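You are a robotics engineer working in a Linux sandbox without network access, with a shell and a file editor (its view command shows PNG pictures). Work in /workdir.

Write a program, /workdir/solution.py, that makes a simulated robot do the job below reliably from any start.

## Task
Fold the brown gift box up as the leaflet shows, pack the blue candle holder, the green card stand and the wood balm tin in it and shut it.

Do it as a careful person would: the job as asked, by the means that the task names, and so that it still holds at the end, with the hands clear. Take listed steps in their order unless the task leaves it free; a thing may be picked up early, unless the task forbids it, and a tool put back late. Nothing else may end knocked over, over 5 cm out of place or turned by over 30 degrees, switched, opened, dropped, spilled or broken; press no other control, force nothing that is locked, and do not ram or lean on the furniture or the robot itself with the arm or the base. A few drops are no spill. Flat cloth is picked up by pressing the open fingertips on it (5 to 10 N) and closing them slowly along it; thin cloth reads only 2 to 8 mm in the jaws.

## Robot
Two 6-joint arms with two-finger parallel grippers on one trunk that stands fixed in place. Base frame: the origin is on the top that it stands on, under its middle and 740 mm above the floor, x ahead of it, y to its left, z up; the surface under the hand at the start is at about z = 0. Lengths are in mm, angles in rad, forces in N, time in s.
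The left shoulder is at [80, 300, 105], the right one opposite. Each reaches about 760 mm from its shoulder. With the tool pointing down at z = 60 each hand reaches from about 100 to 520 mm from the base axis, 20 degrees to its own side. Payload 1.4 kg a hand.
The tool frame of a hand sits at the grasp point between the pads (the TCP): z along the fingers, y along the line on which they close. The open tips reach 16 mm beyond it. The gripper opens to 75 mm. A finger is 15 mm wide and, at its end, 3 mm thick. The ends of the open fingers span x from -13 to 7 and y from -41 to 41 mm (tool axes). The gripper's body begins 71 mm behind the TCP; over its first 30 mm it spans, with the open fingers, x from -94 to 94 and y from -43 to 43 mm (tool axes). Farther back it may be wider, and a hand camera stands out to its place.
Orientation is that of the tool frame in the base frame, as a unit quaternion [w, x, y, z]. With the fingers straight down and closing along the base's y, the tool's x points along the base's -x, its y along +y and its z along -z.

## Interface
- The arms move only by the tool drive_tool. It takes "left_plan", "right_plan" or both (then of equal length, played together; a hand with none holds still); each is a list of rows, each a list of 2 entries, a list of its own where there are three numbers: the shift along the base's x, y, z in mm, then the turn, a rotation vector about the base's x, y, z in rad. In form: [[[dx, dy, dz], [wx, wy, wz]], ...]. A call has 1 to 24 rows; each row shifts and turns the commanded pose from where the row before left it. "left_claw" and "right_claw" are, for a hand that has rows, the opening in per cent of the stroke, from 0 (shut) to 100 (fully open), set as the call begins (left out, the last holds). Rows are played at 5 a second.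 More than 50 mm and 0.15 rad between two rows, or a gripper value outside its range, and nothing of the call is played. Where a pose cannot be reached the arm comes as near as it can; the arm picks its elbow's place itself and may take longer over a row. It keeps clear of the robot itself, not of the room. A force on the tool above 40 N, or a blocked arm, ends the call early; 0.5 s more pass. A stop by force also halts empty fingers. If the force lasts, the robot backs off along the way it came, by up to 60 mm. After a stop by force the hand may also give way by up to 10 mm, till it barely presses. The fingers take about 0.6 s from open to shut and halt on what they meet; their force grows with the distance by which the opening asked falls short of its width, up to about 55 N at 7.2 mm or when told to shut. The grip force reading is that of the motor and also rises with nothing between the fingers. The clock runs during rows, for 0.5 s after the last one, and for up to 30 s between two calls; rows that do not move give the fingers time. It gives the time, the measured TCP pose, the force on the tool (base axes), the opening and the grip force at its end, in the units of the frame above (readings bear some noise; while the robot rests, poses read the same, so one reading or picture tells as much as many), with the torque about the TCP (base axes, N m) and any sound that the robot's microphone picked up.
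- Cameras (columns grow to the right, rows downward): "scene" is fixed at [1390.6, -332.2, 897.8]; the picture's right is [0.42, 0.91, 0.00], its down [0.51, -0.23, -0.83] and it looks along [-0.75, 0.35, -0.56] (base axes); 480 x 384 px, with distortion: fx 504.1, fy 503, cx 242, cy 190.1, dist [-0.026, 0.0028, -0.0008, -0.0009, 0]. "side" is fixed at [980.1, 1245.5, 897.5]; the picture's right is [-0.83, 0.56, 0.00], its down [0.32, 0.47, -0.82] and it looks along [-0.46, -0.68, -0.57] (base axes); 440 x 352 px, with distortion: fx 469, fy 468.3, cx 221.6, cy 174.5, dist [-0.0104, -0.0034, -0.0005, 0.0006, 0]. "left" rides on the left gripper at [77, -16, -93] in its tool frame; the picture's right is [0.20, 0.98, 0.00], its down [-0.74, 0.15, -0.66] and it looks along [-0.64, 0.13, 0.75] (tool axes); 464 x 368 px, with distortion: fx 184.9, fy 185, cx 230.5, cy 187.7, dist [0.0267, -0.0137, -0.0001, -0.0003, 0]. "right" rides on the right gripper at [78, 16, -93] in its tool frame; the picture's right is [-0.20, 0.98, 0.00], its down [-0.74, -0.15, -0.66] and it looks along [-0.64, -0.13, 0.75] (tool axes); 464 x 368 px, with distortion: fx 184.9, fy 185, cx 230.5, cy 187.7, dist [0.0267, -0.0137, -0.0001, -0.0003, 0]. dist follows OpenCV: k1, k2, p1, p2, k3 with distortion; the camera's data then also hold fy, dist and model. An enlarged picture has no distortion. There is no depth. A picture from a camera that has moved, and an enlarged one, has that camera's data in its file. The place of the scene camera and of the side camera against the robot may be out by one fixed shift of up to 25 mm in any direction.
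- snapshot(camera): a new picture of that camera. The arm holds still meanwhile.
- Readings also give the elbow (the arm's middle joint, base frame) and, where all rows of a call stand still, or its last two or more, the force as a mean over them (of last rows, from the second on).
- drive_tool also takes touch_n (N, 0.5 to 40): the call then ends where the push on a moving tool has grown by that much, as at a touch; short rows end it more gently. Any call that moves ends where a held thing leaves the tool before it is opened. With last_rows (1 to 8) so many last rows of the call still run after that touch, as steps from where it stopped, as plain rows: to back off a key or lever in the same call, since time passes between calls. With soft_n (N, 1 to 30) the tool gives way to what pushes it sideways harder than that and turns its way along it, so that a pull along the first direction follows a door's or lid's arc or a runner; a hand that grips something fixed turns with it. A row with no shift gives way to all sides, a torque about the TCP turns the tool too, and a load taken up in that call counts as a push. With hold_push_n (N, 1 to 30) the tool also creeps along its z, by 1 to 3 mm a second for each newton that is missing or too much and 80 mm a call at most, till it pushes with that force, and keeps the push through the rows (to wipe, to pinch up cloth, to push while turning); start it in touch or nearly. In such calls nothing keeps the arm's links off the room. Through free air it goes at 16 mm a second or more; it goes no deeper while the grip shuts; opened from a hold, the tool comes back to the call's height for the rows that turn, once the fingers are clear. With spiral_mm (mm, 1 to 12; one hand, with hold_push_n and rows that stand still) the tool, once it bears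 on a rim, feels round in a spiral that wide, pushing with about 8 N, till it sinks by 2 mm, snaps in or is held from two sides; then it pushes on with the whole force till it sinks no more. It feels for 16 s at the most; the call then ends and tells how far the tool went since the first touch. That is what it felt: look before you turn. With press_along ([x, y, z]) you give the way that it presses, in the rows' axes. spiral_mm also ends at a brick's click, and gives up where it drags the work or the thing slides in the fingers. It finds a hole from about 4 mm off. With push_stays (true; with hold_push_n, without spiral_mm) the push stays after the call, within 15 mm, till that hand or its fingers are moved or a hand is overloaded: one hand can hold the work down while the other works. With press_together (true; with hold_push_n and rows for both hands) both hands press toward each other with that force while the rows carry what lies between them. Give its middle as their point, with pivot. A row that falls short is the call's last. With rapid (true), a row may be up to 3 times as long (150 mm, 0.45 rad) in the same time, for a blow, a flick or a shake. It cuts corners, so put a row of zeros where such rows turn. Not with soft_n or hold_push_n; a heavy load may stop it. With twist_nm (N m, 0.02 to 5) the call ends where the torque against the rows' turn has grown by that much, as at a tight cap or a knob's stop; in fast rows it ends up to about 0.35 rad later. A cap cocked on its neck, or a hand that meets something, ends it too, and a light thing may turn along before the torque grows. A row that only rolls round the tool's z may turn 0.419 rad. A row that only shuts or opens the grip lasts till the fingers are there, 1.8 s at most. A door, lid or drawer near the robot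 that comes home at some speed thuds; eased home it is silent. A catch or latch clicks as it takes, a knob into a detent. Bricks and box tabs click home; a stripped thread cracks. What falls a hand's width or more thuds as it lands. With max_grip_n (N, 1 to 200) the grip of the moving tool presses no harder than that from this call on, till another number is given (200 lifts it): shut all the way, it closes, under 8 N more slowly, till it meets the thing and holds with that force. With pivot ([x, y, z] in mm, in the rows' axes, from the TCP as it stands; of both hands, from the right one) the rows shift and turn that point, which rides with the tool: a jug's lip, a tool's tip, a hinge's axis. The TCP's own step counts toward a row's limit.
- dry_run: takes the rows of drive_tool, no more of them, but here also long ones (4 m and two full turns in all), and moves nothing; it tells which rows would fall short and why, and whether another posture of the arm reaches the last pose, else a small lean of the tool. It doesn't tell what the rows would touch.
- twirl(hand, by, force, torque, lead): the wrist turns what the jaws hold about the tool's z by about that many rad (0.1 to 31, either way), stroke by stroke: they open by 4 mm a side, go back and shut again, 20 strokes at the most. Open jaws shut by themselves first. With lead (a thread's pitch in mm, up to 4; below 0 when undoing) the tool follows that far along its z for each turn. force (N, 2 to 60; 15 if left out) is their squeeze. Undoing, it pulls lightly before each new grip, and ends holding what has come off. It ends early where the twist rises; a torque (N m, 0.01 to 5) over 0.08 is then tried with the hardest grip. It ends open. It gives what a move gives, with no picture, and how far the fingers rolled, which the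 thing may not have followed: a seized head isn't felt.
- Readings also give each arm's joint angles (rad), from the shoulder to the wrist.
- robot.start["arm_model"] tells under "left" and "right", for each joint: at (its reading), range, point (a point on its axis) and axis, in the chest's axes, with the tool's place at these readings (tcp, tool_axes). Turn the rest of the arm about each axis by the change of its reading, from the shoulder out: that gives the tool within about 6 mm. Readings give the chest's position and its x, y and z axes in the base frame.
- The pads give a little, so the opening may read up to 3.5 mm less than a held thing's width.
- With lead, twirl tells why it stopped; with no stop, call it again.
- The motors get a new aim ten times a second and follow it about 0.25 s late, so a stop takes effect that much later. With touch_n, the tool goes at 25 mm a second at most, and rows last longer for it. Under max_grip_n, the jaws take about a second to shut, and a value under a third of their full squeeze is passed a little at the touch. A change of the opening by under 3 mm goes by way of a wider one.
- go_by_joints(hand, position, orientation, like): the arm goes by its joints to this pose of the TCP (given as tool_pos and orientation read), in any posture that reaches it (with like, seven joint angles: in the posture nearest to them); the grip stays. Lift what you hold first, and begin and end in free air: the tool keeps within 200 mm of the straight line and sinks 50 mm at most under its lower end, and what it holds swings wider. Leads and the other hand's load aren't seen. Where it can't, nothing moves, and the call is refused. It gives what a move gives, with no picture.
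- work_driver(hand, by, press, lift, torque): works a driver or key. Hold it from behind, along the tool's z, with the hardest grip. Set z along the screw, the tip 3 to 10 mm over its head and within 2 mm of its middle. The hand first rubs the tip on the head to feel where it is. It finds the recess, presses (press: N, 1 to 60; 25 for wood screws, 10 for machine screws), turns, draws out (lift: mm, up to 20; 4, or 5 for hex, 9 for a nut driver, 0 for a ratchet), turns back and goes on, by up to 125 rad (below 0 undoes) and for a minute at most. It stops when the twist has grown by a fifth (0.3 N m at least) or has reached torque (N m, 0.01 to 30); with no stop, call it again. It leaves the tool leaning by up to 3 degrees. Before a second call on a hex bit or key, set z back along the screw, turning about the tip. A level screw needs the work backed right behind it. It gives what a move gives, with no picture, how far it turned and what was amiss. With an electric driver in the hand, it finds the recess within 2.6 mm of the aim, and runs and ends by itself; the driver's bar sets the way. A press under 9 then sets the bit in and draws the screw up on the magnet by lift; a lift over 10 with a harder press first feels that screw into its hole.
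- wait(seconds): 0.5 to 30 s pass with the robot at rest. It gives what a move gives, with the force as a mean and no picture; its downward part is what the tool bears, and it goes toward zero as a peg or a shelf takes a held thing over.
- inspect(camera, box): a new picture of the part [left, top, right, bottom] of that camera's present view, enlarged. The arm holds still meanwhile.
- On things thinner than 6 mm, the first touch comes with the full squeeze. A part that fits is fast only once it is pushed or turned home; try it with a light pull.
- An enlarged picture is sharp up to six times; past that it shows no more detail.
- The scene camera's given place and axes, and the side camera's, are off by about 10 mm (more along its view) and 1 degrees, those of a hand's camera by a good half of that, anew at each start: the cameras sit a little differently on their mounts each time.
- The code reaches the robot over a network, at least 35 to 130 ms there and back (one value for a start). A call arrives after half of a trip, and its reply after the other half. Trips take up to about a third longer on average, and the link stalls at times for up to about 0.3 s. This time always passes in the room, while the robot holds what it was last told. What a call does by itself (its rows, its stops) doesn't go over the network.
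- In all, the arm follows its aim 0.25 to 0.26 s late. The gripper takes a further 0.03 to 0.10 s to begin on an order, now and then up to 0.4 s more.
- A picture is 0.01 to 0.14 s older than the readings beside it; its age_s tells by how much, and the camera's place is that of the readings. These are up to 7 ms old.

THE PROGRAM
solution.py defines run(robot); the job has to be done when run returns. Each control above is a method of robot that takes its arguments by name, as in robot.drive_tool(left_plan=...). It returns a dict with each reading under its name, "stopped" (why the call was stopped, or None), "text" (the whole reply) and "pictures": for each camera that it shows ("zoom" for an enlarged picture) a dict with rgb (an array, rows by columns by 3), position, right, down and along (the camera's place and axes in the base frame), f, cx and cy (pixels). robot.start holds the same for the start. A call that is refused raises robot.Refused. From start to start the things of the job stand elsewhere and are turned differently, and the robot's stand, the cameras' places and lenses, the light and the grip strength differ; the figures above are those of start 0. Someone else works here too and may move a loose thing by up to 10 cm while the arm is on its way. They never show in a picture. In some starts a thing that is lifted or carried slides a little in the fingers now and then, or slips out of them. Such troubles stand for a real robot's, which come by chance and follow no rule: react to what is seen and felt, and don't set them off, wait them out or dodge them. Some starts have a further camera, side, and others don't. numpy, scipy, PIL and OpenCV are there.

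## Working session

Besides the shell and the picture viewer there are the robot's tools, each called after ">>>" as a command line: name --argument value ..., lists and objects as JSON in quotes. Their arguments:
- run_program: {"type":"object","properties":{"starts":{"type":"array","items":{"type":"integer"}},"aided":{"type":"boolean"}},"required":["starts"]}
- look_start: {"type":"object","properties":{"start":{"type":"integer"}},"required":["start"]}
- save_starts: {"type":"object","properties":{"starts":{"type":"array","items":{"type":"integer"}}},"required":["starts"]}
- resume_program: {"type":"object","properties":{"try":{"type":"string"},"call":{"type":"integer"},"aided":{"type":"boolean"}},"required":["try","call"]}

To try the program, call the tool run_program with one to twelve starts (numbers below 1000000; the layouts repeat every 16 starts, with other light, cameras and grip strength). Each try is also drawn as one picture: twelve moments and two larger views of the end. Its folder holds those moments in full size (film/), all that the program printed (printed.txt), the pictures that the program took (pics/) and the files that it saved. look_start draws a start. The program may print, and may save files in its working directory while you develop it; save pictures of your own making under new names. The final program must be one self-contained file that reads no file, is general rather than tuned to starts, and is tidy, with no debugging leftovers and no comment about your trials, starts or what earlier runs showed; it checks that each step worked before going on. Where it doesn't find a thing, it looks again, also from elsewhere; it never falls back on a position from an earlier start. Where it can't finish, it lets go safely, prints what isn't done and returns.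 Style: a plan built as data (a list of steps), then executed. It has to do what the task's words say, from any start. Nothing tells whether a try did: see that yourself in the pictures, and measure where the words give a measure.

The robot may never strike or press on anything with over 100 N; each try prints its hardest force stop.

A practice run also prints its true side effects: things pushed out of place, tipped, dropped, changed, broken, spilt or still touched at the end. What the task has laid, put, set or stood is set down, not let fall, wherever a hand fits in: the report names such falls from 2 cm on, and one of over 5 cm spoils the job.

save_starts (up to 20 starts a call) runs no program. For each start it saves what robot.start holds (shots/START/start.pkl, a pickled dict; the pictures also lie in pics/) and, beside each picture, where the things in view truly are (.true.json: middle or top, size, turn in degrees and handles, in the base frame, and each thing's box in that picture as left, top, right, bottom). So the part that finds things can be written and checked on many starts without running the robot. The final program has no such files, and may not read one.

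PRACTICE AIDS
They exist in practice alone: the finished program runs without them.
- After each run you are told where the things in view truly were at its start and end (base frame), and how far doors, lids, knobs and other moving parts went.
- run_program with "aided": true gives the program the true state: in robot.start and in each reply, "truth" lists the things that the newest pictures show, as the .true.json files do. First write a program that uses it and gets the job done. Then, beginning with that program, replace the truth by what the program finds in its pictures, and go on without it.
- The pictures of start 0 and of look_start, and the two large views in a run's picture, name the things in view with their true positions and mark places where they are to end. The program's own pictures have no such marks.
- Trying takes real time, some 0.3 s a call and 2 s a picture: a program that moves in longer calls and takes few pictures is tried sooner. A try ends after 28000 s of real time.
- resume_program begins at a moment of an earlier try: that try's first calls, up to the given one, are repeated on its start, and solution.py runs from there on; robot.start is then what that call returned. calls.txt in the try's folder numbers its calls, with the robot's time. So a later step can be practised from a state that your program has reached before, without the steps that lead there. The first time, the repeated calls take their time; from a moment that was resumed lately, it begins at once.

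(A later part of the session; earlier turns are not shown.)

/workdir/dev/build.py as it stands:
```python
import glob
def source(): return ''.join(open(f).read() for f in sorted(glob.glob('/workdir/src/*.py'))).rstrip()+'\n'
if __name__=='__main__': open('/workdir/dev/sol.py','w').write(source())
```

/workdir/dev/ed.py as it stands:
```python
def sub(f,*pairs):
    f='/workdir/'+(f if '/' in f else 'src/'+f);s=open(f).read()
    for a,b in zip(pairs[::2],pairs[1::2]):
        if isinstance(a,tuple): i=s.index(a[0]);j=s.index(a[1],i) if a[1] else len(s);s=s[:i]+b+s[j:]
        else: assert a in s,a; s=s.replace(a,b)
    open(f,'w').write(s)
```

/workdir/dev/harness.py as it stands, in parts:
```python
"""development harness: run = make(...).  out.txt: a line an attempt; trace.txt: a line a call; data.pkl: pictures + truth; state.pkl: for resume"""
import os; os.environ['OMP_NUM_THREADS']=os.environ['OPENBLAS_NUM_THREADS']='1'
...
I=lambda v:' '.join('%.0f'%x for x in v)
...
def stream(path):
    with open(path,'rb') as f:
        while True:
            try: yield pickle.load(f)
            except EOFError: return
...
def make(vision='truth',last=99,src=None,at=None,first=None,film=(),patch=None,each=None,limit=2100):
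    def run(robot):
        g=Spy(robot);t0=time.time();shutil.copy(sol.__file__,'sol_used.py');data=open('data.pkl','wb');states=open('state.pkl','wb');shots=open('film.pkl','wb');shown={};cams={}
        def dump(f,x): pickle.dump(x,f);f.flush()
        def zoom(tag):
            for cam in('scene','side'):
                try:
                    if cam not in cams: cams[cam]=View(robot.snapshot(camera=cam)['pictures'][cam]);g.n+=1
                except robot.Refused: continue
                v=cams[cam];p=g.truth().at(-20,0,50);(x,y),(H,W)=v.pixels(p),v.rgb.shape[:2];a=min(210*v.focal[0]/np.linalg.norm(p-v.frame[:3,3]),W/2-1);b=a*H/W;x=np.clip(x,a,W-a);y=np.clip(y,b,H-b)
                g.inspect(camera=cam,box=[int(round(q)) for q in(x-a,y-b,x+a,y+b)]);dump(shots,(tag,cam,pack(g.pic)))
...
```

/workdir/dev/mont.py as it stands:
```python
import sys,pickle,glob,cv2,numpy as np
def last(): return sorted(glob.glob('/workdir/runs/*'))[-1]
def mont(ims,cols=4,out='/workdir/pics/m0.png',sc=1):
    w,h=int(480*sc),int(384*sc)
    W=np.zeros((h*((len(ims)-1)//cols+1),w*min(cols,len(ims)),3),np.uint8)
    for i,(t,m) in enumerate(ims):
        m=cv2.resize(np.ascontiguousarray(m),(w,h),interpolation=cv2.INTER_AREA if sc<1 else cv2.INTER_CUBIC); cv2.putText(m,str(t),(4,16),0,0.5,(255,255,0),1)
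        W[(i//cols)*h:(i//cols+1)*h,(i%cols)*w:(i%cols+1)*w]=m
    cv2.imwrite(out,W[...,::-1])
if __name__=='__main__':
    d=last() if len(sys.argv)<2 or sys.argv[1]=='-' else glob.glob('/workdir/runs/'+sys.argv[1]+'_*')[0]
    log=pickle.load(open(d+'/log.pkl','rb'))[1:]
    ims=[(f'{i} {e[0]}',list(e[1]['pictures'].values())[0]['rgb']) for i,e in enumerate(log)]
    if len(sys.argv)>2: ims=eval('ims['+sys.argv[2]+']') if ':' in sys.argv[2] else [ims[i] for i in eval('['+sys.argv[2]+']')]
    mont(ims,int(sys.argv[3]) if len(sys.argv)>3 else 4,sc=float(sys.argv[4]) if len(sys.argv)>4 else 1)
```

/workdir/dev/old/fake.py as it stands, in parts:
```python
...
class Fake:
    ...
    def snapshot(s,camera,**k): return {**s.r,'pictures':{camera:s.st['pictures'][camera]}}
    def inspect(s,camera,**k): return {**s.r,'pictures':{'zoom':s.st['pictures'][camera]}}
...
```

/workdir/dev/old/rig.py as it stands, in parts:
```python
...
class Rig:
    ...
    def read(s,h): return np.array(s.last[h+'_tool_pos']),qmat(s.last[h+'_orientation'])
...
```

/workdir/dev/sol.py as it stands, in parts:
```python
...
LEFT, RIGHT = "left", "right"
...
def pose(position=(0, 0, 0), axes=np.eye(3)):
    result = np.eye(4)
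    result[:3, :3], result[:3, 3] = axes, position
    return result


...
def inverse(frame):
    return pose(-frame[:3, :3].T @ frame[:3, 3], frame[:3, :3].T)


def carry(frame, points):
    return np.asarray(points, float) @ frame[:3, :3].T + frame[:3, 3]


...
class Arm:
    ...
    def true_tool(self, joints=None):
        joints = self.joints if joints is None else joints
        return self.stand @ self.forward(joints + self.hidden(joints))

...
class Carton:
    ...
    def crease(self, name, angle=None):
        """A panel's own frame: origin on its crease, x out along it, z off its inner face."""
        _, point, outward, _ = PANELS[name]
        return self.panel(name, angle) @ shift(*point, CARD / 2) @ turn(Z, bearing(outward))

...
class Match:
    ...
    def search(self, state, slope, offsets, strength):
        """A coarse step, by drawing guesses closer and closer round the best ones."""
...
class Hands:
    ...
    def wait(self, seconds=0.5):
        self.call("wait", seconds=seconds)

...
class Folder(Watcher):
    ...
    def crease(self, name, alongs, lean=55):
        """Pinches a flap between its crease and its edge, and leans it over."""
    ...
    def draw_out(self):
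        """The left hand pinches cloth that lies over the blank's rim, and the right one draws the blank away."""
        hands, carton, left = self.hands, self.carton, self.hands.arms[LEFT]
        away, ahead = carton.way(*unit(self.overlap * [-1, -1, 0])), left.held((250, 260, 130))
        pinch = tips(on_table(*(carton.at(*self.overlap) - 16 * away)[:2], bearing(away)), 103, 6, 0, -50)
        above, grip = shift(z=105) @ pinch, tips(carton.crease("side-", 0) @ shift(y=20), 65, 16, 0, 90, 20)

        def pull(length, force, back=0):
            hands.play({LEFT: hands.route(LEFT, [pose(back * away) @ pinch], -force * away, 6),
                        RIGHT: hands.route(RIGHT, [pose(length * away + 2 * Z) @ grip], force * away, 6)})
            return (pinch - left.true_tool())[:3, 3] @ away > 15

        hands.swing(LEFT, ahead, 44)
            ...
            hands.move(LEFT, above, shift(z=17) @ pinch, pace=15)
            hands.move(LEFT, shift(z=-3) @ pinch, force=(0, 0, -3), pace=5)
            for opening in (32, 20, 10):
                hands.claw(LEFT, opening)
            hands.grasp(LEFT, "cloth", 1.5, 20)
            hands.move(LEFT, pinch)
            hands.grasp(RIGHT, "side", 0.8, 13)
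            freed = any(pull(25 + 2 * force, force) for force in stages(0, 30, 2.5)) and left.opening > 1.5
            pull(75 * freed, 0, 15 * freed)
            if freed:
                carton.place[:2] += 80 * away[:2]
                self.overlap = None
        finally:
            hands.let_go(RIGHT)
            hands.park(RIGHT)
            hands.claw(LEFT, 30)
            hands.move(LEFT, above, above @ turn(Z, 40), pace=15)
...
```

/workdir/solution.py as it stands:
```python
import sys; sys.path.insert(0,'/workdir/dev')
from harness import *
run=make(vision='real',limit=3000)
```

```bash
cd /workdir; python3 - <<'E'
import sys; sys.path.insert(0,'dev')
from ed import sub
sub('60_fold.py',"def pull(length, force, back=0)","def pull(length, force)","[pose(back * away) @ pinch]","[pinch]","pull(75 * freed, 0, 15 * freed)","pull(75 * freed, 0)","103, 6, 0, -50)","101, 6, 0, -50)")
E
python3 dev/build.py; python3 dev/fake.py 3 4 1 2>&1 | tail -5 | cut -c1-200; cp dev/sol.py solution.py; cp dev/sol.py sol_075.py; nproc; (for i in $(seq 1 40); do sleep 30; ps -eo rss,nlwp,cputimes,cmd | grep -i python | grep -v grep | awk '{s+=$1; t=$2; c=$3} END {print s/1000, NR, t, c}'; done > /tmp/mem.txt 2>&1 &)
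```

```text
0 survey:876 views_of:904 swing:778 leaflet 34 stalk
2 draw_out:1070 swing:778 left room 1 z 127 [85. 96. 59.]
2 draw_out:1089 left room 1 z 127 [85. 96. 59.]

 3 199 s 131 calls 34 pictures
2
```

>>> run_program --starts '[152,153,155]'

```text
start 152: the program ran to its end; ended at 1290 s after 831 calls; force stops 0; side effects: none; picture: runs/075_start152/film.png
truly, at the start (base frame, mm): brown gift box middle [462.0, 274.0, 2.0], turned 111.0 degrees; blue candle holder middle [200.0, 2.0, 14.0], turned 77.0 degrees; brown gift box inside top [461.0, 273.0, 3.0], turned 111.0 degrees; green card stand middle [283.0, -18.0, 14.0], turned 77.0 degrees; wood balm tin middle [366.0, -38.0, 14.0], turned 77.0 degrees; folded green t-shirt middle [455.0, -245.0, 31.0], turned 91.0 degrees; folded green t-shirt middle [445.0, -249.0, 10.0], turned 89.0 degrees; brown gift box back wall middle [363.0, 236.0, 2.0], turned to -0.0 degrees (shut 90.0, open 0.0); brown gift box right side middle [422.0, 378.0, 2.0], turned to 0.0 degrees (shut 90.0, open 0.0); brown gift box right back ear middle [324.0, 340.0, 2.0], turned to 0.0 degrees (shut 90.0, open 0.0); brown gift box front wall middle [561.0, 312.0, 2.0], turned to -0.0 degrees (shut 90.0, open 0.0); brown gift box lid middle [269.0, 199.0, 2.0], turned to 0.0 degrees (shut 90.0, open 0.0); brown gift box left side middle [502.0, 170.0, 2.0], turned to 0.0 degrees (shut 90.0, open 0.0); brown gift box left back ear middle [403.0, 132.0, 2.0], turned to 0.0 degrees (shut 90.0, open 0.0); brown gift box right lid wing middle [229.0, 292.0, 2.0], turned to 0.0 degrees (shut 90.0, open 0.0); brown gift box right front ear middle [522.0, 416.0, 2.0], turned to -0.0 degrees (shut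 90.0, open 0.0)
truly, at the end (base frame, mm): brown gift box middle [313.0, 215.0, 2.0], turned -85.0 degrees; blue candle holder middle [290.0, 177.0, 13.0], turned 124.0 degrees; green card stand middle [308.0, 249.0, 13.0], turned -175.0 degrees; wood balm tin middle [357.0, 183.0, 13.0], turned 128.0 degrees; brown gift box lid middle [317.0, 216.0, 50.0], turned to 90.1 degrees (shut 90.0, open 0.0); brown gift box wall top middle [235.0, 209.0, 51.0], turned to 89.3 degrees (shut 90.0, open 0.0); brown gift box lid flap middle [242.0, 210.0, 29.0], turned to 90.2 degrees (shut 90.0, open 0.0); brown gift box right lid wing middle [321.0, 138.0, 31.0], turned to 103.4 degrees (shut 90.0, open 0.0); brown gift box inner wall middle [239.0, 209.0, 26.0], turned to 89.9 degrees (shut 90.0, open 0.0); brown gift box front wall middle [231.0, 209.0, 26.0], turned to 89.4 degrees (shut 90.0, open 0.0); brown gift box right front ear middle [239.0, 152.0, 26.0], turned to 89.6 degrees (shut 90.0, open 0.0); brown gift box right side middle [320.0, 129.0, 26.0], turned to 89.2 degrees (shut 90.0, open 0.0); brown gift box left front ear middle [230.0, 267.0, 26.0], turned to 89.6 degrees (shut 90.0, open 0.0); blue t-shirt middle [208.0, -283.0, 31.0], its own corners (two of the hem, then the upper outer ends) [[285.0, -276.0, 1.0], [213.0, -286.0, 1.0], [157.0, -182.0, 1.0], [262.0, -358.0, 1.0]], the middle of its top edge [123.0, -259.0, 5.0], 20% lying open; brown gift box left lid wing middle [308.0, 298.0, 31.0], turned to 87.7 degrees (shut 90.0, open 0.0); brown gift box right back ear middle [396.0, 162.0, 26.0], turned to 90.0 degrees (shut 90.0, open 0.0)
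truly, parts that move: brown gift box back wall turns from 90 (shut) to 0 (open) degrees: -0 at the start, -1.4 to 90.5 on the way, 90.5 at the end; brown gift box right side turns from 90 (shut) to 0 (open) degrees: 0 at the start, 0 to 149.2 on the way, 89.2 at the end; brown gift box right back ear turns from 90 (shut) to 0 (open) degrees: 0 at the start, -27.1 to 172 on the way, 90 at the end; brown gift box front wall turns from 90 (shut) to 0 (open) degrees: -0 at the start, -3.6 to 90.6 on the way, 89.4 at the end; brown gift box lid turns from 90 (shut) to 0 (open) degrees: 0 at the start, -1.8 to 90.1 on the way, 90.1 at the end; brown gift box left side turns from 90 (shut) to 0 (open) degrees: 0 at the start, 0 to 149.5 on the way, 89.2 at the end; brown gift box left back ear turns from 90 (shut) to 0 (open) degrees: 0 at the start, -27.1 to 172 on the way, 91.9 at the end; brown gift box right lid wing turns from 90 (shut) to 0 (open) degrees: 0 at the start, 0 to 172 on the way, 103.4 at the end
pack the wood balm tin: the left hand missed the wood balm tin
The box is packed and shut.

start 153: the program ran to its end; ended at 1382 s after 899 calls; force stops 2, the hardest at 40 N; side effects: none; picture: runs/075_start153/film.png
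truly, at the start (base frame, mm): brown gift box middle [350.0, 282.0, 2.0], turned 101.0 degrees; blue candle holder middle [333.0, -25.0, 14.0], turned 96.0 degrees; brown gift box inside top [349.0, 282.0, 3.0], turned 101.0 degrees; green card stand middle [417.0, -16.0, 14.0], turned 96.0 degrees; wood balm tin middle [502.0, -8.0, 14.0], turned 96.0 degrees; folded green t-shirt middle [455.0, -245.0, 31.0], turned 91.0 degrees; brown gift box front wall middle [455.0, 302.0, 2.0], turned to -0.0 degrees (shut 90.0, open 0.0); folded green t-shirt middle [445.0, -249.0, 10.0], turned 89.0 degrees; brown gift box wall top middle [482.0, 307.0, 2.0], turned to -0.0 degrees (shut 90.0, open 0.0); brown gift box inner wall middle [509.0, 312.0, 2.0], turned to 0.0 degrees (shut 90.0, open 0.0); brown gift box right side middle [330.0, 391.0, 2.0], turned to 0.0 degrees (shut 90.0, open 0.0); brown gift box right front ear middle [435.0, 411.0, 2.0], turned to -0.0 degrees (shut 90.0, open 0.0); brown gift box left side middle [371.0, 173.0, 2.0], turned to 0.0 degrees (shut 90.0, open 0.0); brown gift box left front ear middle [476.0, 193.0, 2.0], turned to -0.0 degrees (shut 90.0, open 0.0); brown gift box back wall middle [246.0, 262.0, 2.0], turned to -0.0 degrees (shut 90.0, open 0.0); blue t-shirt middle [208.0, -283.0, 31.0], its own corners (two of the hem, then the upper outer ends) [[285.0, -276.0, 1.0], [213.0, -286.0, 1.0], [157.0, -182.0, 1.0], [262.0, -358.0, 1.0]], the middle of its top edge [123.0, -259.0, 5.0], 20% lying open
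truly, at the end (base frame, mm): brown gift box middle [313.0, 222.0, 2.0], turned -88.0 degrees; blue candle holder middle [288.0, 184.0, 13.0], turned 122.0 degrees; brown gift box inside top [315.0, 222.0, 3.0], turned -88.0 degrees; green card stand middle [309.0, 257.0, 13.0], turned -178.0 degrees; wood balm tin middle [354.0, 190.0, 13.0], turned 141.0 degrees; brown gift box lid middle [318.0, 222.0, 49.0], turned to 90.6 degrees (shut 90.0, open 0.0); brown gift box left lid wing middle [312.0, 304.0, 30.0], turned to 87.8 degrees (shut 90.0, open 0.0); brown gift box left side middle [310.0, 308.0, 26.0], turned to 89.3 degrees (shut 90.0, open 0.0); brown gift box wall top middle [234.0, 219.0, 51.0], turned to 89.7 degrees (shut 90.0, open 0.0); brown gift box left back ear middle [388.0, 284.0, 26.0], turned to 92.4 degrees (shut 90.0, open 0.0); brown gift box left front ear middle [233.0, 277.0, 26.0], turned to 89.6 degrees (shut 90.0, open 0.0); brown gift box lid flap middle [241.0, 219.0, 28.0], turned to 89.7 degrees (shut 90.0, open 0.0); blue t-shirt middle [208.0, -283.0, 31.0], its own corners (two of the hem, then the upper outer ends) [[285.0, -276.0, 1.0], [213.0, -286.0, 1.0], [157.0, -182.0, 1.0], [262.0, -358.0, 1.0]], the middle of its top edge [123.0, -259.0, 5.0], 20% lying open; brown gift box back wall middle [394.0, 224.0, 26.0], turned to 90.3 degrees (shut 90.0, open 0.0); brown gift box inner wall middle [238.0, 219.0, 26.0], turned to 89.5 degrees (shut 90.0, open 0.0); brown gift box front wall middle [231.0, 219.0, 26.0], turned to 89.4 degrees (shut 90.0, open 0.0)
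truly, parts that move: brown gift box front wall turns from 90 (shut) to 0 (open) degrees: -0 at the start, -4.6 to 90.6 on the way, 89.4 at the end; brown gift box wall top turns from 90 (shut) to 0 (open) degrees: -0 at the start, -0.2 to 97.6 on the way, 89.7 at the end; brown gift box inner wall turns from 90 (shut) to 0 (open) degrees: 0 at the start, -0.1 to 108.1 on the way, 89.5 at the end; brown gift box right side turns from 90 (shut) to 0 (open) degrees: 0 at the start, 0 to 149.5 on the way, 89.3 at the end; brown gift box right front ear turns from 90 (shut) to 0 (open) degrees: -0 at the start, -27.4 to 157.6 on the way, 89.6 at the end; brown gift box left side turns from 90 (shut) to 0 (open) degrees: 0 at the start, 0 to 148.9 on the way, 89.3 at the end; brown gift box left front ear turns from 90 (shut) to 0 (open) degrees: -0 at the start, -25.5 to 164.1 on the way, 89.6 at the end; brown gift box back wall turns from 90 (shut) to 0 (open) degrees: -0 at the start, -1.2 to 90.5 on the way, 90.3 at the end
crease the second side: stopped in row 2 (left hand): the force on the tool passed its limit at 40 N (the readings are from after the stop); the commanded pose is now the measured one
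crease the second wing: stopped in row 4 (left hand): the force on the tool passed its limit at 40 N (the readings are from after the stop); the commanded pose is now the measured one
pack the wood balm tin: the left hand missed the wood balm tin
The box is packed and shut.

start 155: the program ran to its end; ended at 1496 s after 895 calls; force stops 1, the hardest at 40 N; side effects: none; picture: runs/075_start155/film.png
truly, at the start (base frame, mm): brown gift box middle [450.0, 256.0, 2.0], turned 110.0 degrees; blue candle holder middle [275.0, -37.0, 14.0], turned 97.0 degrees; brown gift box inside top [449.0, 255.0, 3.0], turned 110.0 degrees; green card stand middle [360.0, -27.0, 14.0], turned 97.0 degrees; wood balm tin middle [444.0, -16.0, 14.0], turned 97.0 degrees; folded green t-shirt middle [455.0, -245.0, 31.0], turned 91.0 degrees; brown gift box right side middle [412.0, 360.0, 2.0], turned to 0.0 degrees (shut 90.0, open 0.0); folded green t-shirt middle [445.0, -249.0, 10.0], turned 89.0 degrees; brown gift box right back ear middle [313.0, 324.0, 2.0], turned to 0.0 degrees (shut 90.0, open 0.0); brown gift box back wall middle [350.0, 219.0, 2.0], turned to -0.0 degrees (shut 90.0, open 0.0); brown gift box front wall middle [550.0, 292.0, 2.0], turned to -0.0 degrees (shut 90.0, open 0.0); brown gift box right front ear middle [513.0, 397.0, 2.0], turned to -0.0 degrees (shut 90.0, open 0.0); brown gift box left side middle [488.0, 151.0, 2.0], turned to 0.0 degrees (shut 90.0, open 0.0); brown gift box wall top middle [576.0, 302.0, 2.0], turned to -0.0 degrees (shut 90.0, open 0.0); blue t-shirt middle [208.0, -283.0, 31.0], its own corners (two of the hem, then the upper outer ends) [[285.0, -276.0, 1.0], [213.0, -286.0, 1.0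], [157.0, -182.0, 1.0], [262.0, -358.0, 1.0]], the middle of its top edge [123.0, -259.0, 5.0], 20% lying open; brown gift box right lid wing middle [218.0, 279.0, 2.0], turned to 0.0 degrees (shut 90.0, open 0.0)
truly, at the end (base frame, mm): brown gift box middle [313.0, 224.0, 2.0], turned -86.0 degrees; blue candle holder middle [287.0, 187.0, 13.0], turned -177.0 degrees; green card stand middle [309.0, 259.0, 13.0], turned -175.0 degrees; wood balm tin middle [355.0, 191.0, 13.0], turned 148.0 degrees; brown gift box lid flap middle [230.0, 218.0, 92.0], turned to 7.1 degrees (shut 90.0, open 0.0); brown gift box lid middle [324.0, 224.0, 70.0], turned to 79.2 degrees (shut 90.0, open 0.0); brown gift box right lid wing middle [321.0, 146.0, 53.0], turned to 103.3 degrees (shut 90.0, open 0.0); brown gift box wall top middle [235.0, 218.0, 51.0], turned to 89.4 degrees (shut 90.0, open 0.0); brown gift box inner wall middle [238.0, 219.0, 26.0], turned to 89.8 degrees (shut 90.0, open 0.0); brown gift box right front ear middle [239.0, 161.0, 26.0], turned to 89.6 degrees (shut 90.0, open 0.0); brown gift box right side middle [319.0, 137.0, 26.0], turned to 89.2 degrees (shut 90.0, open 0.0); brown gift box front wall middle [231.0, 218.0, 26.0], turned to 89.4 degrees (shut 90.0, open 0.0); brown gift box left front ear middle [231.0, 276.0, 26.0], turned to 89.6 degrees (shut 90.0, open 0.0); brown gift box right back ear middle [395.0, 170.0, 26.0], turned to 89.3 degrees (shut 90.0, open 0.0); folded green t-shirt middle [455.0, -245.0, 31.0], turned 91.0 degrees; blue t-shirt middle [208.0, -283.0, 31.0], its own corners (two of the hem, then the upper outer ends) [[285.0, -276.0, 1.0], [213.0, -286.0, 1.0], [157.0, -182.0, 1.0], [262.0, -358.0, 1.0]],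 the middle of its top edge [123.0, -259.0, 5.0], 20% lying open
truly, parts that move: brown gift box right side turns from 90 (shut) to 0 (open) degrees: 0 at the start, 0 to 150.1 on the way, 89.2 at the end; brown gift box right back ear turns from 90 (shut) to 0 (open) degrees: 0 at the start, -28.2 to 172 on the way, 89.3 at the end; brown gift box back wall turns from 90 (shut) to 0 (open) degrees: -0 at the start, -1.3 to 90.5 on the way, 86.1 at the end; brown gift box front wall turns from 90 (shut) to 0 (open) degrees: -0 at the start, -1.7 to 90.6 on the way, 89.4 at the end; brown gift box right front ear turns from 90 (shut) to 0 (open) degrees: -0 at the start, -28.1 to 159.3 on the way, 89.6 at the end; brown gift box left side turns from 90 (shut) to 0 (open) degrees: 0 at the start, 0 to 149.5 on the way, 89.1 at the end; brown gift box wall top turns from 90 (shut) to 0 (open) degrees: -0 at the start, -0.2 to 98.4 on the way, 89.4 at the end; brown gift box right lid wing turns from 90 (shut) to 0 (open) degrees: 0 at the start, 0 to 172 on the way, 103.3 at the end
crease the first wing: stopped in row 3 (left hand): the force on the tool passed its limit at 40 N (the readings are from after the stop); the commanded pose is now the measured one
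Not done: press the lid shut
```

```bash
cd /workdir; sort -n /tmp/mem.txt | tail -2; for d in runs/075*; do echo $d; cut -c1-200 $d/printed.txt; done; du -sh runs; df -h /workdir | tail -1
```

```text
775.4 13 2 48
857.692 13 1 5
runs/075_start152
pack the wood balm tin: the left hand missed the wood balm tin
The box is packed and shut.
runs/075_start153
crease the second side: stopped in row 2 (left hand): the force on the tool passed its limit at 40 N (the readings are from after the stop); the commanded pose is now the measured one
crease the second wing: stopped in row 4 (left hand): the force on the tool passed its limit at 40 N (the readings are from after the stop); the commanded pose is now the measured one
pack the wood balm tin: the left hand missed the wood balm tin
The box is packed and shut.
runs/075_start155
crease the first wing: stopped in row 3 (left hand): the force on the tool passed its limit at 40 N (the readings are from after the stop); the commanded pose is now the measured one
Not done: press the lid shut
4.5G	runs
/dev/vda        252G  5.9G   76G   8% /
```

```bash
cd /workdir; d=runs/075_start155; ls $d; tail -135 $d/calls.txt | head -70 | cut -c1-170 | awk '{printf "%s; ", $0}'; echo; ls $d/pics | grep png | tail -26 | tr '\n' ' '; ls $d/film
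```

```text
calls.txt
film
film.png
pics
printed.txt
solution.py
761 1246.5 s wait; 762 1246.7 s snapshot; 763 1251.7 s drive_tool; 764 1253.2 s drive_tool; 765 1255.1 s drive_tool; 766 1258.5 s drive_tool; 767 1261.8 s drive_tool; 768 1262.9 s wait; 769 1263.0 s snapshot; 770 1264.2 s wait; 771 1264.3 s snapshot; 772 1265.8 s drive_tool; 773 1268.0 s drive_tool; 774 1269.5 s drive_tool; 775 1270.8 s drive_tool; 776 1272.5 s drive_tool; 777 1273.7 s drive_tool; 778 1274.7 s drive_tool; 779 1276.1 s drive_tool; 780 1279.9 s drive_tool; 781 1281.0 s wait; 782 1281.2 s snapshot; 783 1282.3 s wait; 784 1282.5 s snapshot; 785 1285.1 s drive_tool; 786 1286.3 s wait; 787 1286.4 s snapshot; 788 1287.5 s wait; 789 1287.7 s snapshot; 790 1289.0 s drive_tool; 791 1290.8 s drive_tool; 792 1293.9 s drive_tool; 793 1295.6 s drive_tool; 794 1297.2 s drive_tool; 795 1298.3 s wait; 796 1298.5 s snapshot; 797 1299.6 s wait; 798 1299.7 s snapshot; 799 1305.0 s drive_tool; 800 1306.3 s drive_tool; 801 1307.8 s drive_tool; 802 1310.1 s drive_tool; 803 1311.9 s drive_tool; 804 1313.4 s drive_tool; 805 1315.0 s drive_tool; 806 1316.3 s drive_tool; 807 1317.5 s drive_tool; 808 1319.3 s drive_tool; 809 1320.6 s drive_tool; 810 1321.6 s drive_tool; 811 1322.9 s drive_tool; 812 1325.4 s drive_tool; 813 1326.4 s drive_tool; 814 1327.2 s drive_tool; 815 1331.7 s drive_tool; 816 1332.5 s go_by_joints; 817 1333.5 s drive_tool; 818 1334.4 s go_by_joints; 819 1335.5 s wait; 820 1335.7 s snapshot; 821 1339.9 s drive_tool; 822 1341.0 s wait; 823 1341.2 s snapshot; 824 1374.4 s drive_tool; 825 1375.5 s drive_tool; 826 1377.8 s drive_tool; 827 1382.0 s drive_tool; 828 1383.3 s drive_tool; 829 1385.4 s drive_tool; 830 1387.9 s drive_tool; 
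782_left.png 787_left.png 790_left.png 793_left.png 804_left.png 807_left.png 811_left.png 814_left.png 818_left.png 821_left.png 829_left.png 831_right.png 842_left.png 844_right.png 847_left.png 849_right.png 856_left.png 858_right.png 881_left.png 884_left.png 906_left.png 909_left.png 930_left.png 933_left.png 955_left.png 958_left.png 00_0s.png
01_52s.png
02_93s.png
03_161s.png
04_253s.png
05_350s.png
06_547s.png
07_712s.png
08_876s.png
09_1078s.png
10_1262s.png
11_1496s.png
```

```bash
cd /workdir; python3 - <<'E'
import sys; sys.path.insert(0,'dev')
from mont import mont
import cv2
d='runs/075_start155/pics/'
mont([(n,cv2.imread(d+n+'.png')[...,::-1].copy()) for n in '847_left 849_right 856_left 858_right 881_left 884_left 906_left 909_left 930_left 933_left 955_left 958_left'.split()],4,sc=0.9)
E
```

```text
(no output)
```

View /workdir/pics/m0.png

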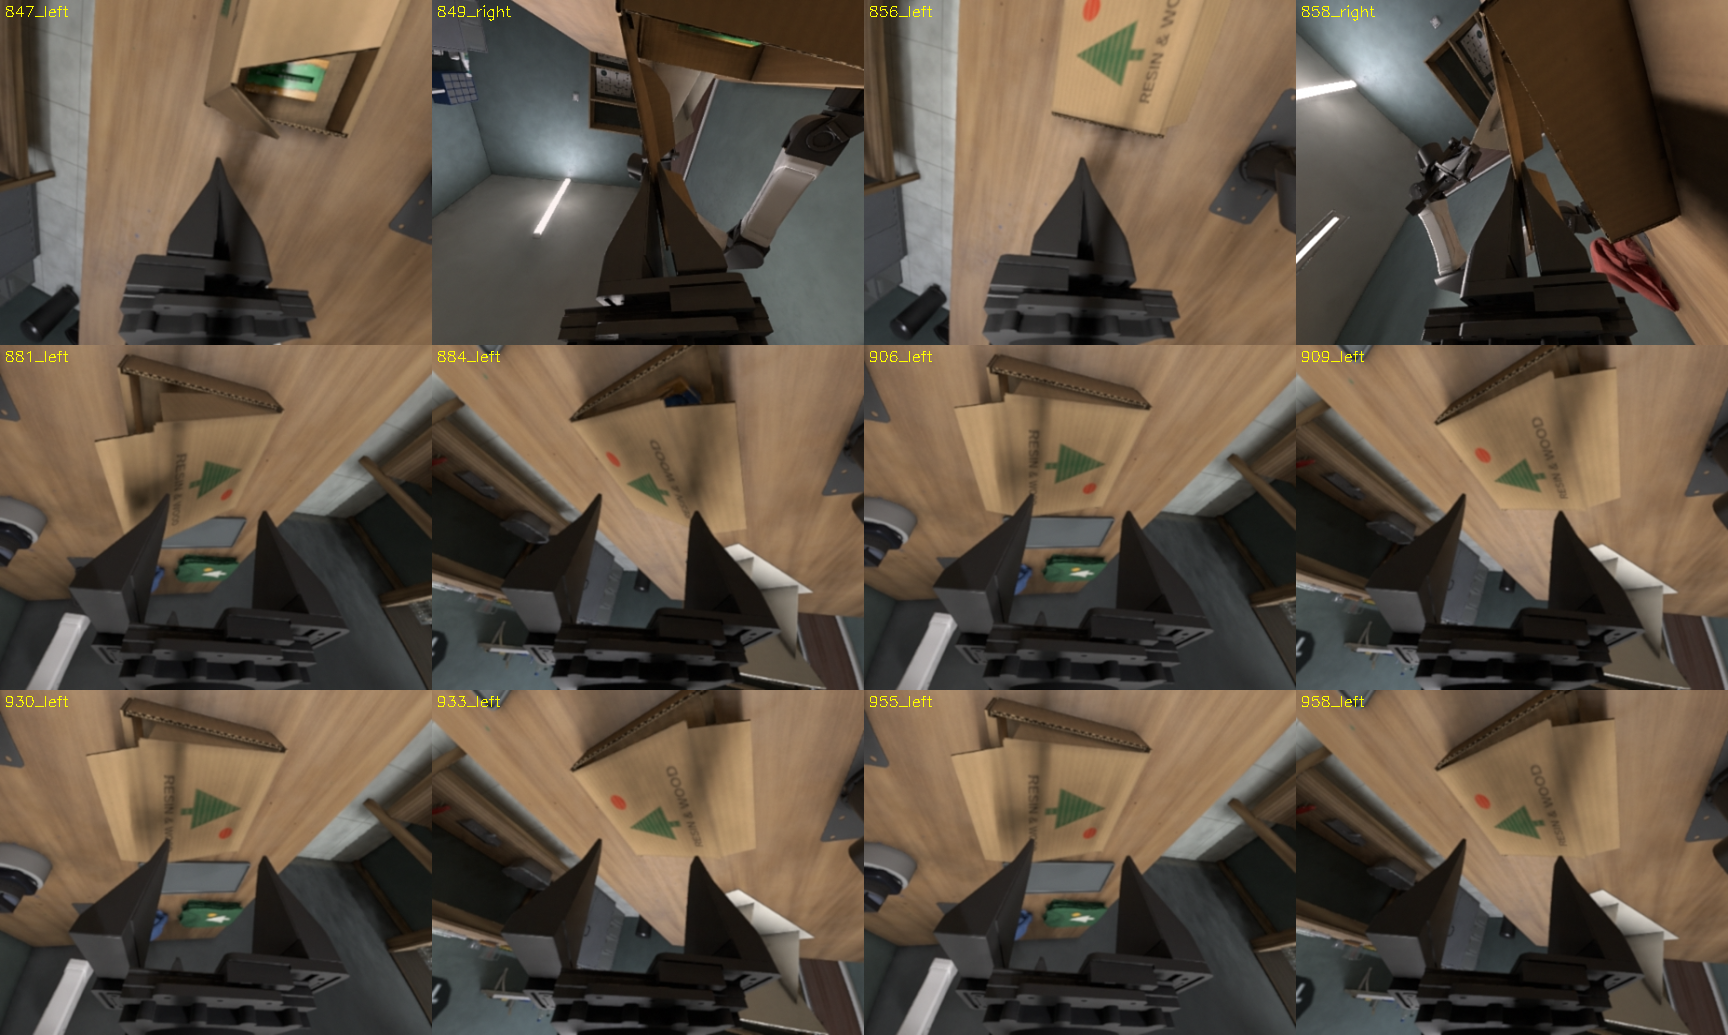

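```bash
cd /workdir; cat > dev/tuck.py <<'E'
import glob,re,sys
for f in sorted(glob.glob(f'/workdir/runs/{sys.argv[1]}*/trace.txt')):
    src=open(f.replace('trace.txt','sol_used.py')).read().split('\n');S={};o=''
    for l in open(f):
        if l[0]=='#' or '|' not in l: continue
        S.update(re.findall(r'(\S+)=(-?\d+)',l));m=re.search(r'shut:(\d+)',l)
        if m and any(k in src[int(m[1])-1] for k in sys.argv[2:]):
            t=re.search(r' t(\d+)',l.split('|')[1]);L=re.search(r' L (\S+ \S+ \S+)',l);R=re.search(r' R (\S+ \S+ \S+)',l)
            o+=f"| {S['back']} {S['lid']} f{S['flap']} t{t[1] if t else 0} {'L '+L[1] if L and R else ''} {'R '+R[1] if R else ''}"
    if o: print(f[14:17],f[23:26],o)
E
python3 dev/tuck.py 074 'stages(lid, 64' 'tuck(self.on_flap' 'touch_lid'
cat > solution.py <<'E'
import numpy as np
def run(robot):
    for cam in('scene','side'):
        try: p=robot.snapshot(camera=cam)['pictures'][cam]
        except robot.Refused: continue
        d=np.array([270,222,60])-p['position'];z=d@p['along'];x=p['cx']+p['f']*(d@p['right'])/z;y=p['cy']+p['f']*(d@p['down'])/z;a=130*p['f']/z
        robot.inspect(camera=cam,box=[int(q) for q in(x-a,y-.8*a,x+a,y+.8*a)])
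    robot.snapshot(camera='left');robot.snapshot(camera='right');r=robot.wait(seconds=.5)
    print({k:r[k] for k in r if 'pos' in k or 'force' in k})
E
```

```text
074 138 | 90 61 f68 t0  R 1 -1 1| 90 61 f119 t0 L 1 -2 1 R 1 -0 0| 90 75 f113 t0 L 2 -2 -1 R -0 -1 2| 90 75 f97 t0  | 90 78 f97 t0  
074 141 | 90 63 f68 t0  R 0 1 2| 90 64 f115 t0 L 2 -2 -0 R 2 -1 1| 90 79 f107 t0 L 2 -2 -0 R -0 -0 2| 90 79 f97 t0  | 90 79 f97 t0  
074 142 | 90 63 f79 t0  R 1 -0 1| 90 63 f121 t0 L 1 -2 1 R 1 -1 1| 90 78 f115 t1 L 2 -2 -0 R 0 -1 3| 90 78 f97 t0  | 90 78 f97 t0  
074 143 | 90 62 f79 t0  R 1 -1 1| 90 64 f122 t0 L 1 -1 1 R 2 -1 1| 90 77 f115 t0 L 1 -1 0 R 1 -2 3| 90 77 f97 t0  | 90 77 f97 t0  
074 144 | 90 64 f71 t0  R 0 2 -0| 90 64 f121 t0 L 2 1 -0 R 1 -0 0| 90 78 f114 t1 L 2 0 -1 R -0 1 4| 90 78 f97 t1  | 90 78 f97 t1  
074 146 | 90 61 f70 t0  R 1 0 1| 90 64 f121 t0 L 2 -2 1 R 0 -1 1| 90 77 f114 t2 L 2 -1 0 R -1 0 6| 87 68 f70 t0  R -1 0 1| 87 68 f117 t0 L 1 -2 1 R 1 -1 0| 87 80 f113 t0 L 1 -1 0 R 1 -1 1| 87 80 f94 t0  | 87 80 f94 t0  
074 147 | 90 63 f78 t0  R 0 0 1| 90 63 f120 t0 L 1 -1 0 R 2 -0 1| 90 78 f114 t0 L 1 -2 0 R 1 -0 3| 90 78 f97 t0  | 90 78 f97 t0  
074 150 | 90 62 f68 t0  R 0 -0 1| 90 64 f116 t0 L 2 -2 1 R 1 -1 1| 90 78 f108 t0 L 3 -2 -1 R -1 0 2| 90 78 f97 t0  | 90 78 f97 t0  
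074 151 | 90 62 f71 t0  R 1 0 0| 90 62 f119 t0 L 2 -1 0 R 1 -0 1| 90 78 f115 t1 L 2 -1 -0 R -0 0 3| 90 78 f97 t1  | 90 78 f97 t0  
074 163 | 90 63 f68 t0  R 0 -0 1| 90 65 f116 t0 L 2 -4 1 R 1 -0 1| 90 78 f109 t0 L 3 -2 -0 R -0 0 2| 90 78 f97 t0  | 90 78 f97 t0  
```

>>> resume_program --try "075_start155" --call 802 --aided true

```text
start 155: the program ran to its end; ended at 1312 s after 7 calls; force stops 1, the hardest at 40 N; side effects: carton lid is still touched; carton flap is still touched; carton right dust is still touched; picture: runs/076_start155/film.png
truly, at the start (base frame, mm): brown gift box middle [450.0, 256.0, 2.0], turned 110.0 degrees; blue candle holder middle [275.0, -37.0, 14.0], turned 97.0 degrees; brown gift box inside top [449.0, 255.0, 3.0], turned 110.0 degrees; green card stand middle [360.0, -27.0, 14.0], turned 97.0 degrees; wood balm tin middle [444.0, -16.0, 14.0], turned 97.0 degrees; folded green t-shirt middle [455.0, -245.0, 31.0], turned 91.0 degrees; brown gift box right side middle [412.0, 360.0, 2.0], turned to 0.0 degrees (shut 90.0, open 0.0); folded green t-shirt middle [445.0, -249.0, 10.0], turned 89.0 degrees; brown gift box right back ear middle [313.0, 324.0, 2.0], turned to 0.0 degrees (shut 90.0, open 0.0); brown gift box back wall middle [350.0, 219.0, 2.0], turned to -0.0 degrees (shut 90.0, open 0.0); brown gift box front wall middle [550.0, 292.0, 2.0], turned to -0.0 degrees (shut 90.0, open 0.0); brown gift box right front ear middle [513.0, 397.0, 2.0], turned to -0.0 degrees (shut 90.0, open 0.0); brown gift box left side middle [488.0, 151.0, 2.0], turned to 0.0 degrees (shut 90.0, open 0.0); brown gift box wall top middle [576.0, 302.0, 2.0], turned to -0.0 degrees (shut 90.0, open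 0.0); blue t-shirt middle [208.0, -283.0, 31.0], its own corners (two of the hem, then the upper outer ends) [[285.0, -276.0, 1.0], [213.0, -286.0, 1.0], [157.0, -182.0, 1.0], [262.0, -358.0, 1.0]], the middle of its top edge [123.0, -259.0, 5.0], 20% lying open; brown gift box right lid wing middle [218.0, 279.0, 2.0], turned to 0.0 degrees (shut 90.0, open 0.0)
truly, at the end (base frame, mm): brown gift box middle [316.0, 228.0, 3.0], turned -85.0 degrees; blue candle holder middle [291.0, 191.0, 14.0], turned -176.0 degrees; green card stand middle [311.0, 263.0, 14.0], turned -175.0 degrees; wood balm tin middle [359.0, 196.0, 13.0], turned 149.0 degrees; brown gift box lid flap middle [254.0, 222.0, 73.0], turned to 117.1 degrees (shut 90.0, open 0.0); brown gift box right lid wing middle [325.0, 164.0, 70.0], turned to 172.0 degrees (shut 90.0, open 0.0); brown gift box wall top middle [238.0, 220.0, 52.0], turned to 89.5 degrees (shut 90.0, open 0.0); brown gift box inner wall middle [242.0, 221.0, 28.0], turned to 89.7 degrees (shut 90.0, open 0.0); brown gift box front wall middle [235.0, 221.0, 27.0], turned to 89.4 degrees (shut 90.0, open 0.0); brown gift box right side middle [323.0, 141.0, 26.0], turned to 89.2 degrees (shut 90.0, open 0.0); brown gift box left front ear middle [233.0, 278.0, 28.0], turned to 89.6 degrees (shut 90.0, open 0.0); brown gift box lid middle [323.0, 227.0, 72.0], turned to 73.8 degrees (shut 90.0, open 0.0); brown gift box left lid wing middle [308.0, 310.0, 56.0], turned to 87.4 degrees (shut 90.0, open 0.0); brown gift box left side middle [309.0, 314.0, 28.0], turned to 89.1 degrees (shut 90.0, open 0.0); brown gift box back wall middle [397.0, 234.0, 27.0], turned to 90.5 degrees (shut 90.0, open 0.0); brown gift box left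 back ear middle [389.0, 293.0, 28.0], turned to 90.0 degrees (shut 90.0, open 0.0)
truly, parts that move: brown gift box right side turns from 90 (shut) to 0 (open) degrees: 0 at the start, 0 to 150.1 on the way, 89.2 at the end; brown gift box right back ear turns from 90 (shut) to 0 (open) degrees: 0 at the start, -28.2 to 172 on the way, 90.2 at the end; brown gift box back wall turns from 90 (shut) to 0 (open) degrees: -0 at the start, -1.3 to 90.5 on the way, 90.5 at the end; brown gift box front wall turns from 90 (shut) to 0 (open) degrees: -0 at the start, -1.7 to 90.6 on the way, 89.4 at the end; brown gift box right front ear turns from 90 (shut) to 0 (open) degrees: -0 at the start, -28.1 to 159.3 on the way, 89.6 at the end; brown gift box left side turns from 90 (shut) to 0 (open) degrees: 0 at the start, 0 to 149.5 on the way, 89.1 at the end; brown gift box wall top turns from 90 (shut) to 0 (open) degrees: -0 at the start, -0.2 to 98.4 on the way, 89.5 at the end; brown gift box right lid wing turns from 90 (shut) to 0 (open) degrees: 0 at the start, 0 to 172 on the way, 172 at the end
{'left_tool_pos': [243.5, 217.4, 74.6], 'left_contact_force': [-1.2, -0.7, 0.2], 'left_mean force': [-1.08, -0.65, 0.15], 'left_gripper_force': 37.6, 'right_tool_pos': [309.0, 156.5, 85.8], 'right_contact_force': [2.1, -0.1, 3.0], 'right_mean force': [1.9, 0.19, 2.59], 'right_gripper_force': 50.6, 'chest position': [-0.2, -0.0, 104.8]}
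```

```bash
cd /workdir; python3 - <<'E'
import sys,glob; sys.path.insert(0,'dev')
from mont import mont
import cv2
F=sorted(glob.glob('runs/076*/pics/*.png'));print(F[-8:])
mont([(n[-14:],cv2.imread(n)[...,::-1].copy()) for n in F[-6:] if 'scene.' not in n and 'side.' not in n],2,sc=1.2)
E
```

```text
['runs/076_start155/pics/864_scene.png', 'runs/076_start155/pics/865_zoom.png', 'runs/076_start155/pics/866_side.png', 'runs/076_start155/pics/867_zoom.png', 'runs/076_start155/pics/868_left.png', 'runs/076_start155/pics/869_right.png']
```

View /workdir/pics/m0.png

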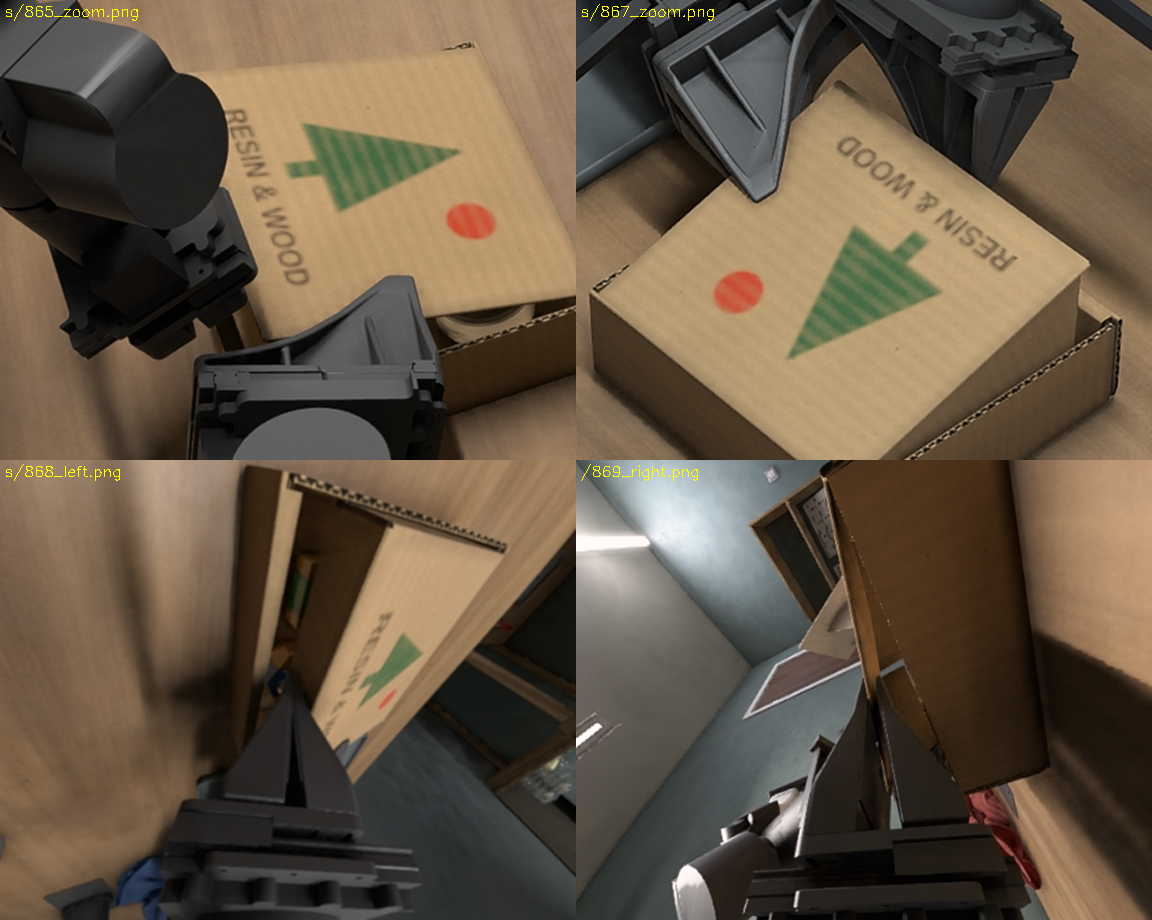

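```bash
cd /workdir; cat > dev/hold.py <<'E'
import glob,re,sys; sys.path.insert(0,'/workdir/dev')
from harness import *
out=[]
for d in sorted(sum([glob.glob(f'/workdir/runs/{a}*') for a in sys.argv[1:]],[])):
    try: src=open(d+'/sol_used.py').read().split('\n')
    except OSError: continue
    S={};end=None
    for l in open(d+'/trace.txt'):
        if l[0]=='#' or '|' not in l: continue
        S.update(re.findall(r'(\S+)=(-?\d+)',l));m=re.search(r'shut:(\d+)',l)
        if m and re.search(r'tuck\(.*on_flap, stages',src[int(m[1])-1]): end=l;break
    if not end: continue
    n=int(end.split()[0]);e=None
    for x in stream(d+'/data.pkl'):
        if x['kind']=='fit' and x['n']<n: e=x
    c=e['truth'];H=inverse(c.crease('lid'))@e['arms'][RIGHT].true_tool();p=carry(H,16*Z);t=re.search(r' t(\d+)',end.split('|')[1])
    out.append((int(S['lid'])+int(S['back'])-90,d[14:17],d[23:26],f"from {c.folds['lid']+c.folds['back']-90:.0f} tip {I(p)} pitch {np.degrees(H[2,2]):.0f} f{S['flap']} t{t[1] if t else 0}",re.search(r' R (.*) \|',end)[1]))
for o in sorted(out): print(*o)
E
python3 dev/hold.py 068 069 074; sed -n 1,30p dev/body.py | cut -c1-260
```

```text
74 068 130 from 63 tip 86 -59 3 pitch 1 f93 t0 1 -0 9 F -2 4 6 o7
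75 074 138 from 62 tip 85 -60 2 pitch 2 f113 t0 -0 -1 2 F -2 -1 3 o5
76 068 136 from 65 tip 87 -63 1 pitch 1 f116 t1 -0 0 1 F -2 -1 3 o5
76 069 139 from 63 tip 84 -62 2 pitch 2 f117 t1 1 -2 2 F -2 1 2 o5
77 069 130 from 64 tip 86 -61 3 pitch 2 f114 t2 -0 -1 5 F -2 -0 3 o5
77 069 149 from 62 tip 86 -54 2 pitch 1 f114 t0 1 -1 3 F -3 -1 3 o6
77 074 143 from 62 tip 87 -60 3 pitch 1 f115 t0 1 -2 3 F -1 0 3 o6
77 074 146 from 62 tip 85 -62 3 pitch 3 f114 t2 -1 0 6 F -2 1 3 o5
78 068 135 from 63 tip 85 -58 3 pitch 2 f104 t0 2 -1 1 F -2 2 3 o6
78 069 137 from 63 tip 86 -60 2 pitch 2 f114 t1 -1 0 3 F -3 -1 2 o5
78 069 140 from 64 tip 86 -59 3 pitch 2 f114 t0 0 -1 2 F -1 1 2 o5
78 074 142 from 64 tip 85 -59 3 pitch 2 f115 t1 0 -1 3 F -2 0 3 o5
78 074 144 from 64 tip 87 -58 3 pitch 2 f114 t1 -0 1 4 F -2 -1 3 o5
78 074 147 from 63 tip 88 -56 4 pitch 1 f114 t0 1 -0 3 F -0 2 3 o6
78 074 150 from 63 tip 85 -61 2 pitch 3 f108 t0 -1 0 2 F -2 -1 2 o5
78 074 151 from 63 tip 88 -57 3 pitch 3 f115 t1 -0 0 3 F -3 -1 2 o5
78 074 163 from 64 tip 87 -61 2 pitch 3 f109 t0 -0 0 2 F -2 -0 3 o5
79 068 133 from 63 tip 88 -61 3 pitch 1 f111 t1 -0 1 1 F -3 0 2 o5
79 069 145 from 64 tip 86 -59 2 pitch 2 f89 t2 -1 0 10 F -1 3 7 o5
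79 069 148 from 64 tip 91 -63 3 pitch 1 f86 t3 -1 -0 12 F -0 4 8 o5
79 074 141 from 64 tip 88 -57 3 pitch 3 f107 t0 -0 -0 2 F -2 1 3 o5
80 068 129 from 64 tip 87 -59 3 pitch 2 f114 t0 -1 1 1 F -2 2 2 o5
80 068 132 from 64 tip 86 -62 2 pitch 2 f108 t1 -1 0 1 F -2 -1 2 o5
80 068 134 from 63 tip 86 -59 2 pitch 2 f100 t0 -2 1 0 F -3 2 2 o5
82 069 128 from 62 tip 88 -68 1 pitch 1 f105 t3 -3 2 2 F -2 1 2 o4
from sol import *
def balls(arm,joints=None):
    T,P,A=arm.chain(arm.joints if joints is None else joints);t=lambda *p:carry(T,p);s=-1 if arm.side==LEFT else 1;o=[]
    def seg(n,a,b,r): o.extend((*(a+(b-a)*k),r,n) for k in np.linspace(0,1,int(np.linalg.norm(b-a)/12)+2))
    up=cross(unit(P[3]-P[2]),A[2])
    seg(0,P[0],P[1],42);seg(1,P[1],P[2],36);seg(2,P[2]+50*up,P[3],34);seg(3,P[3],t(0,0,-167),34);seg(4,t(0,0,-167),P[4],33);seg(5,t(0,0,-167),t(0,0,-95),31)
    for y in(-25,25): seg(6,t(-76,y,-88),t(40,y,-88),18)
    seg(7,t(20,0,-115),t(100,20*s,-118),9);seg(7,t(99,20*s,-118),t(100,20*s,-118),20)
    for y in(-1,1):
        for x in(0,-40,-80): seg(8,t(-2,y*arm.opening/2,11),t(x,y*arm.opening/2,-60),6)
    return np.array(o)
PART='base upper fore wrist motor column body stalk finger'.split()
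def gap(a,b):
    d=np.linalg.norm(a[:,None,:3]-b[:,:3],axis=2)-a[:,None,3]-b[:,3];i,j=np.unravel_index(d.argmin(),d.shape);return d.min(),PART[int(a[i,4])],PART[int(b[j,4])]
def leaflet(a):
    n=np.array([cos(28)*cos(7),-cos(28)*sin(7),sin(28)]);q=a[:,:3]-(228,410,0)
    d=np.linalg.norm(np.maximum(0,np.c_[q@n,-(q@(sin(7),cos(7),0)),q[:,2]-270]),axis=1)-a[:,3];return d.min(),PART[int(a[d.argmin(),4])]
```

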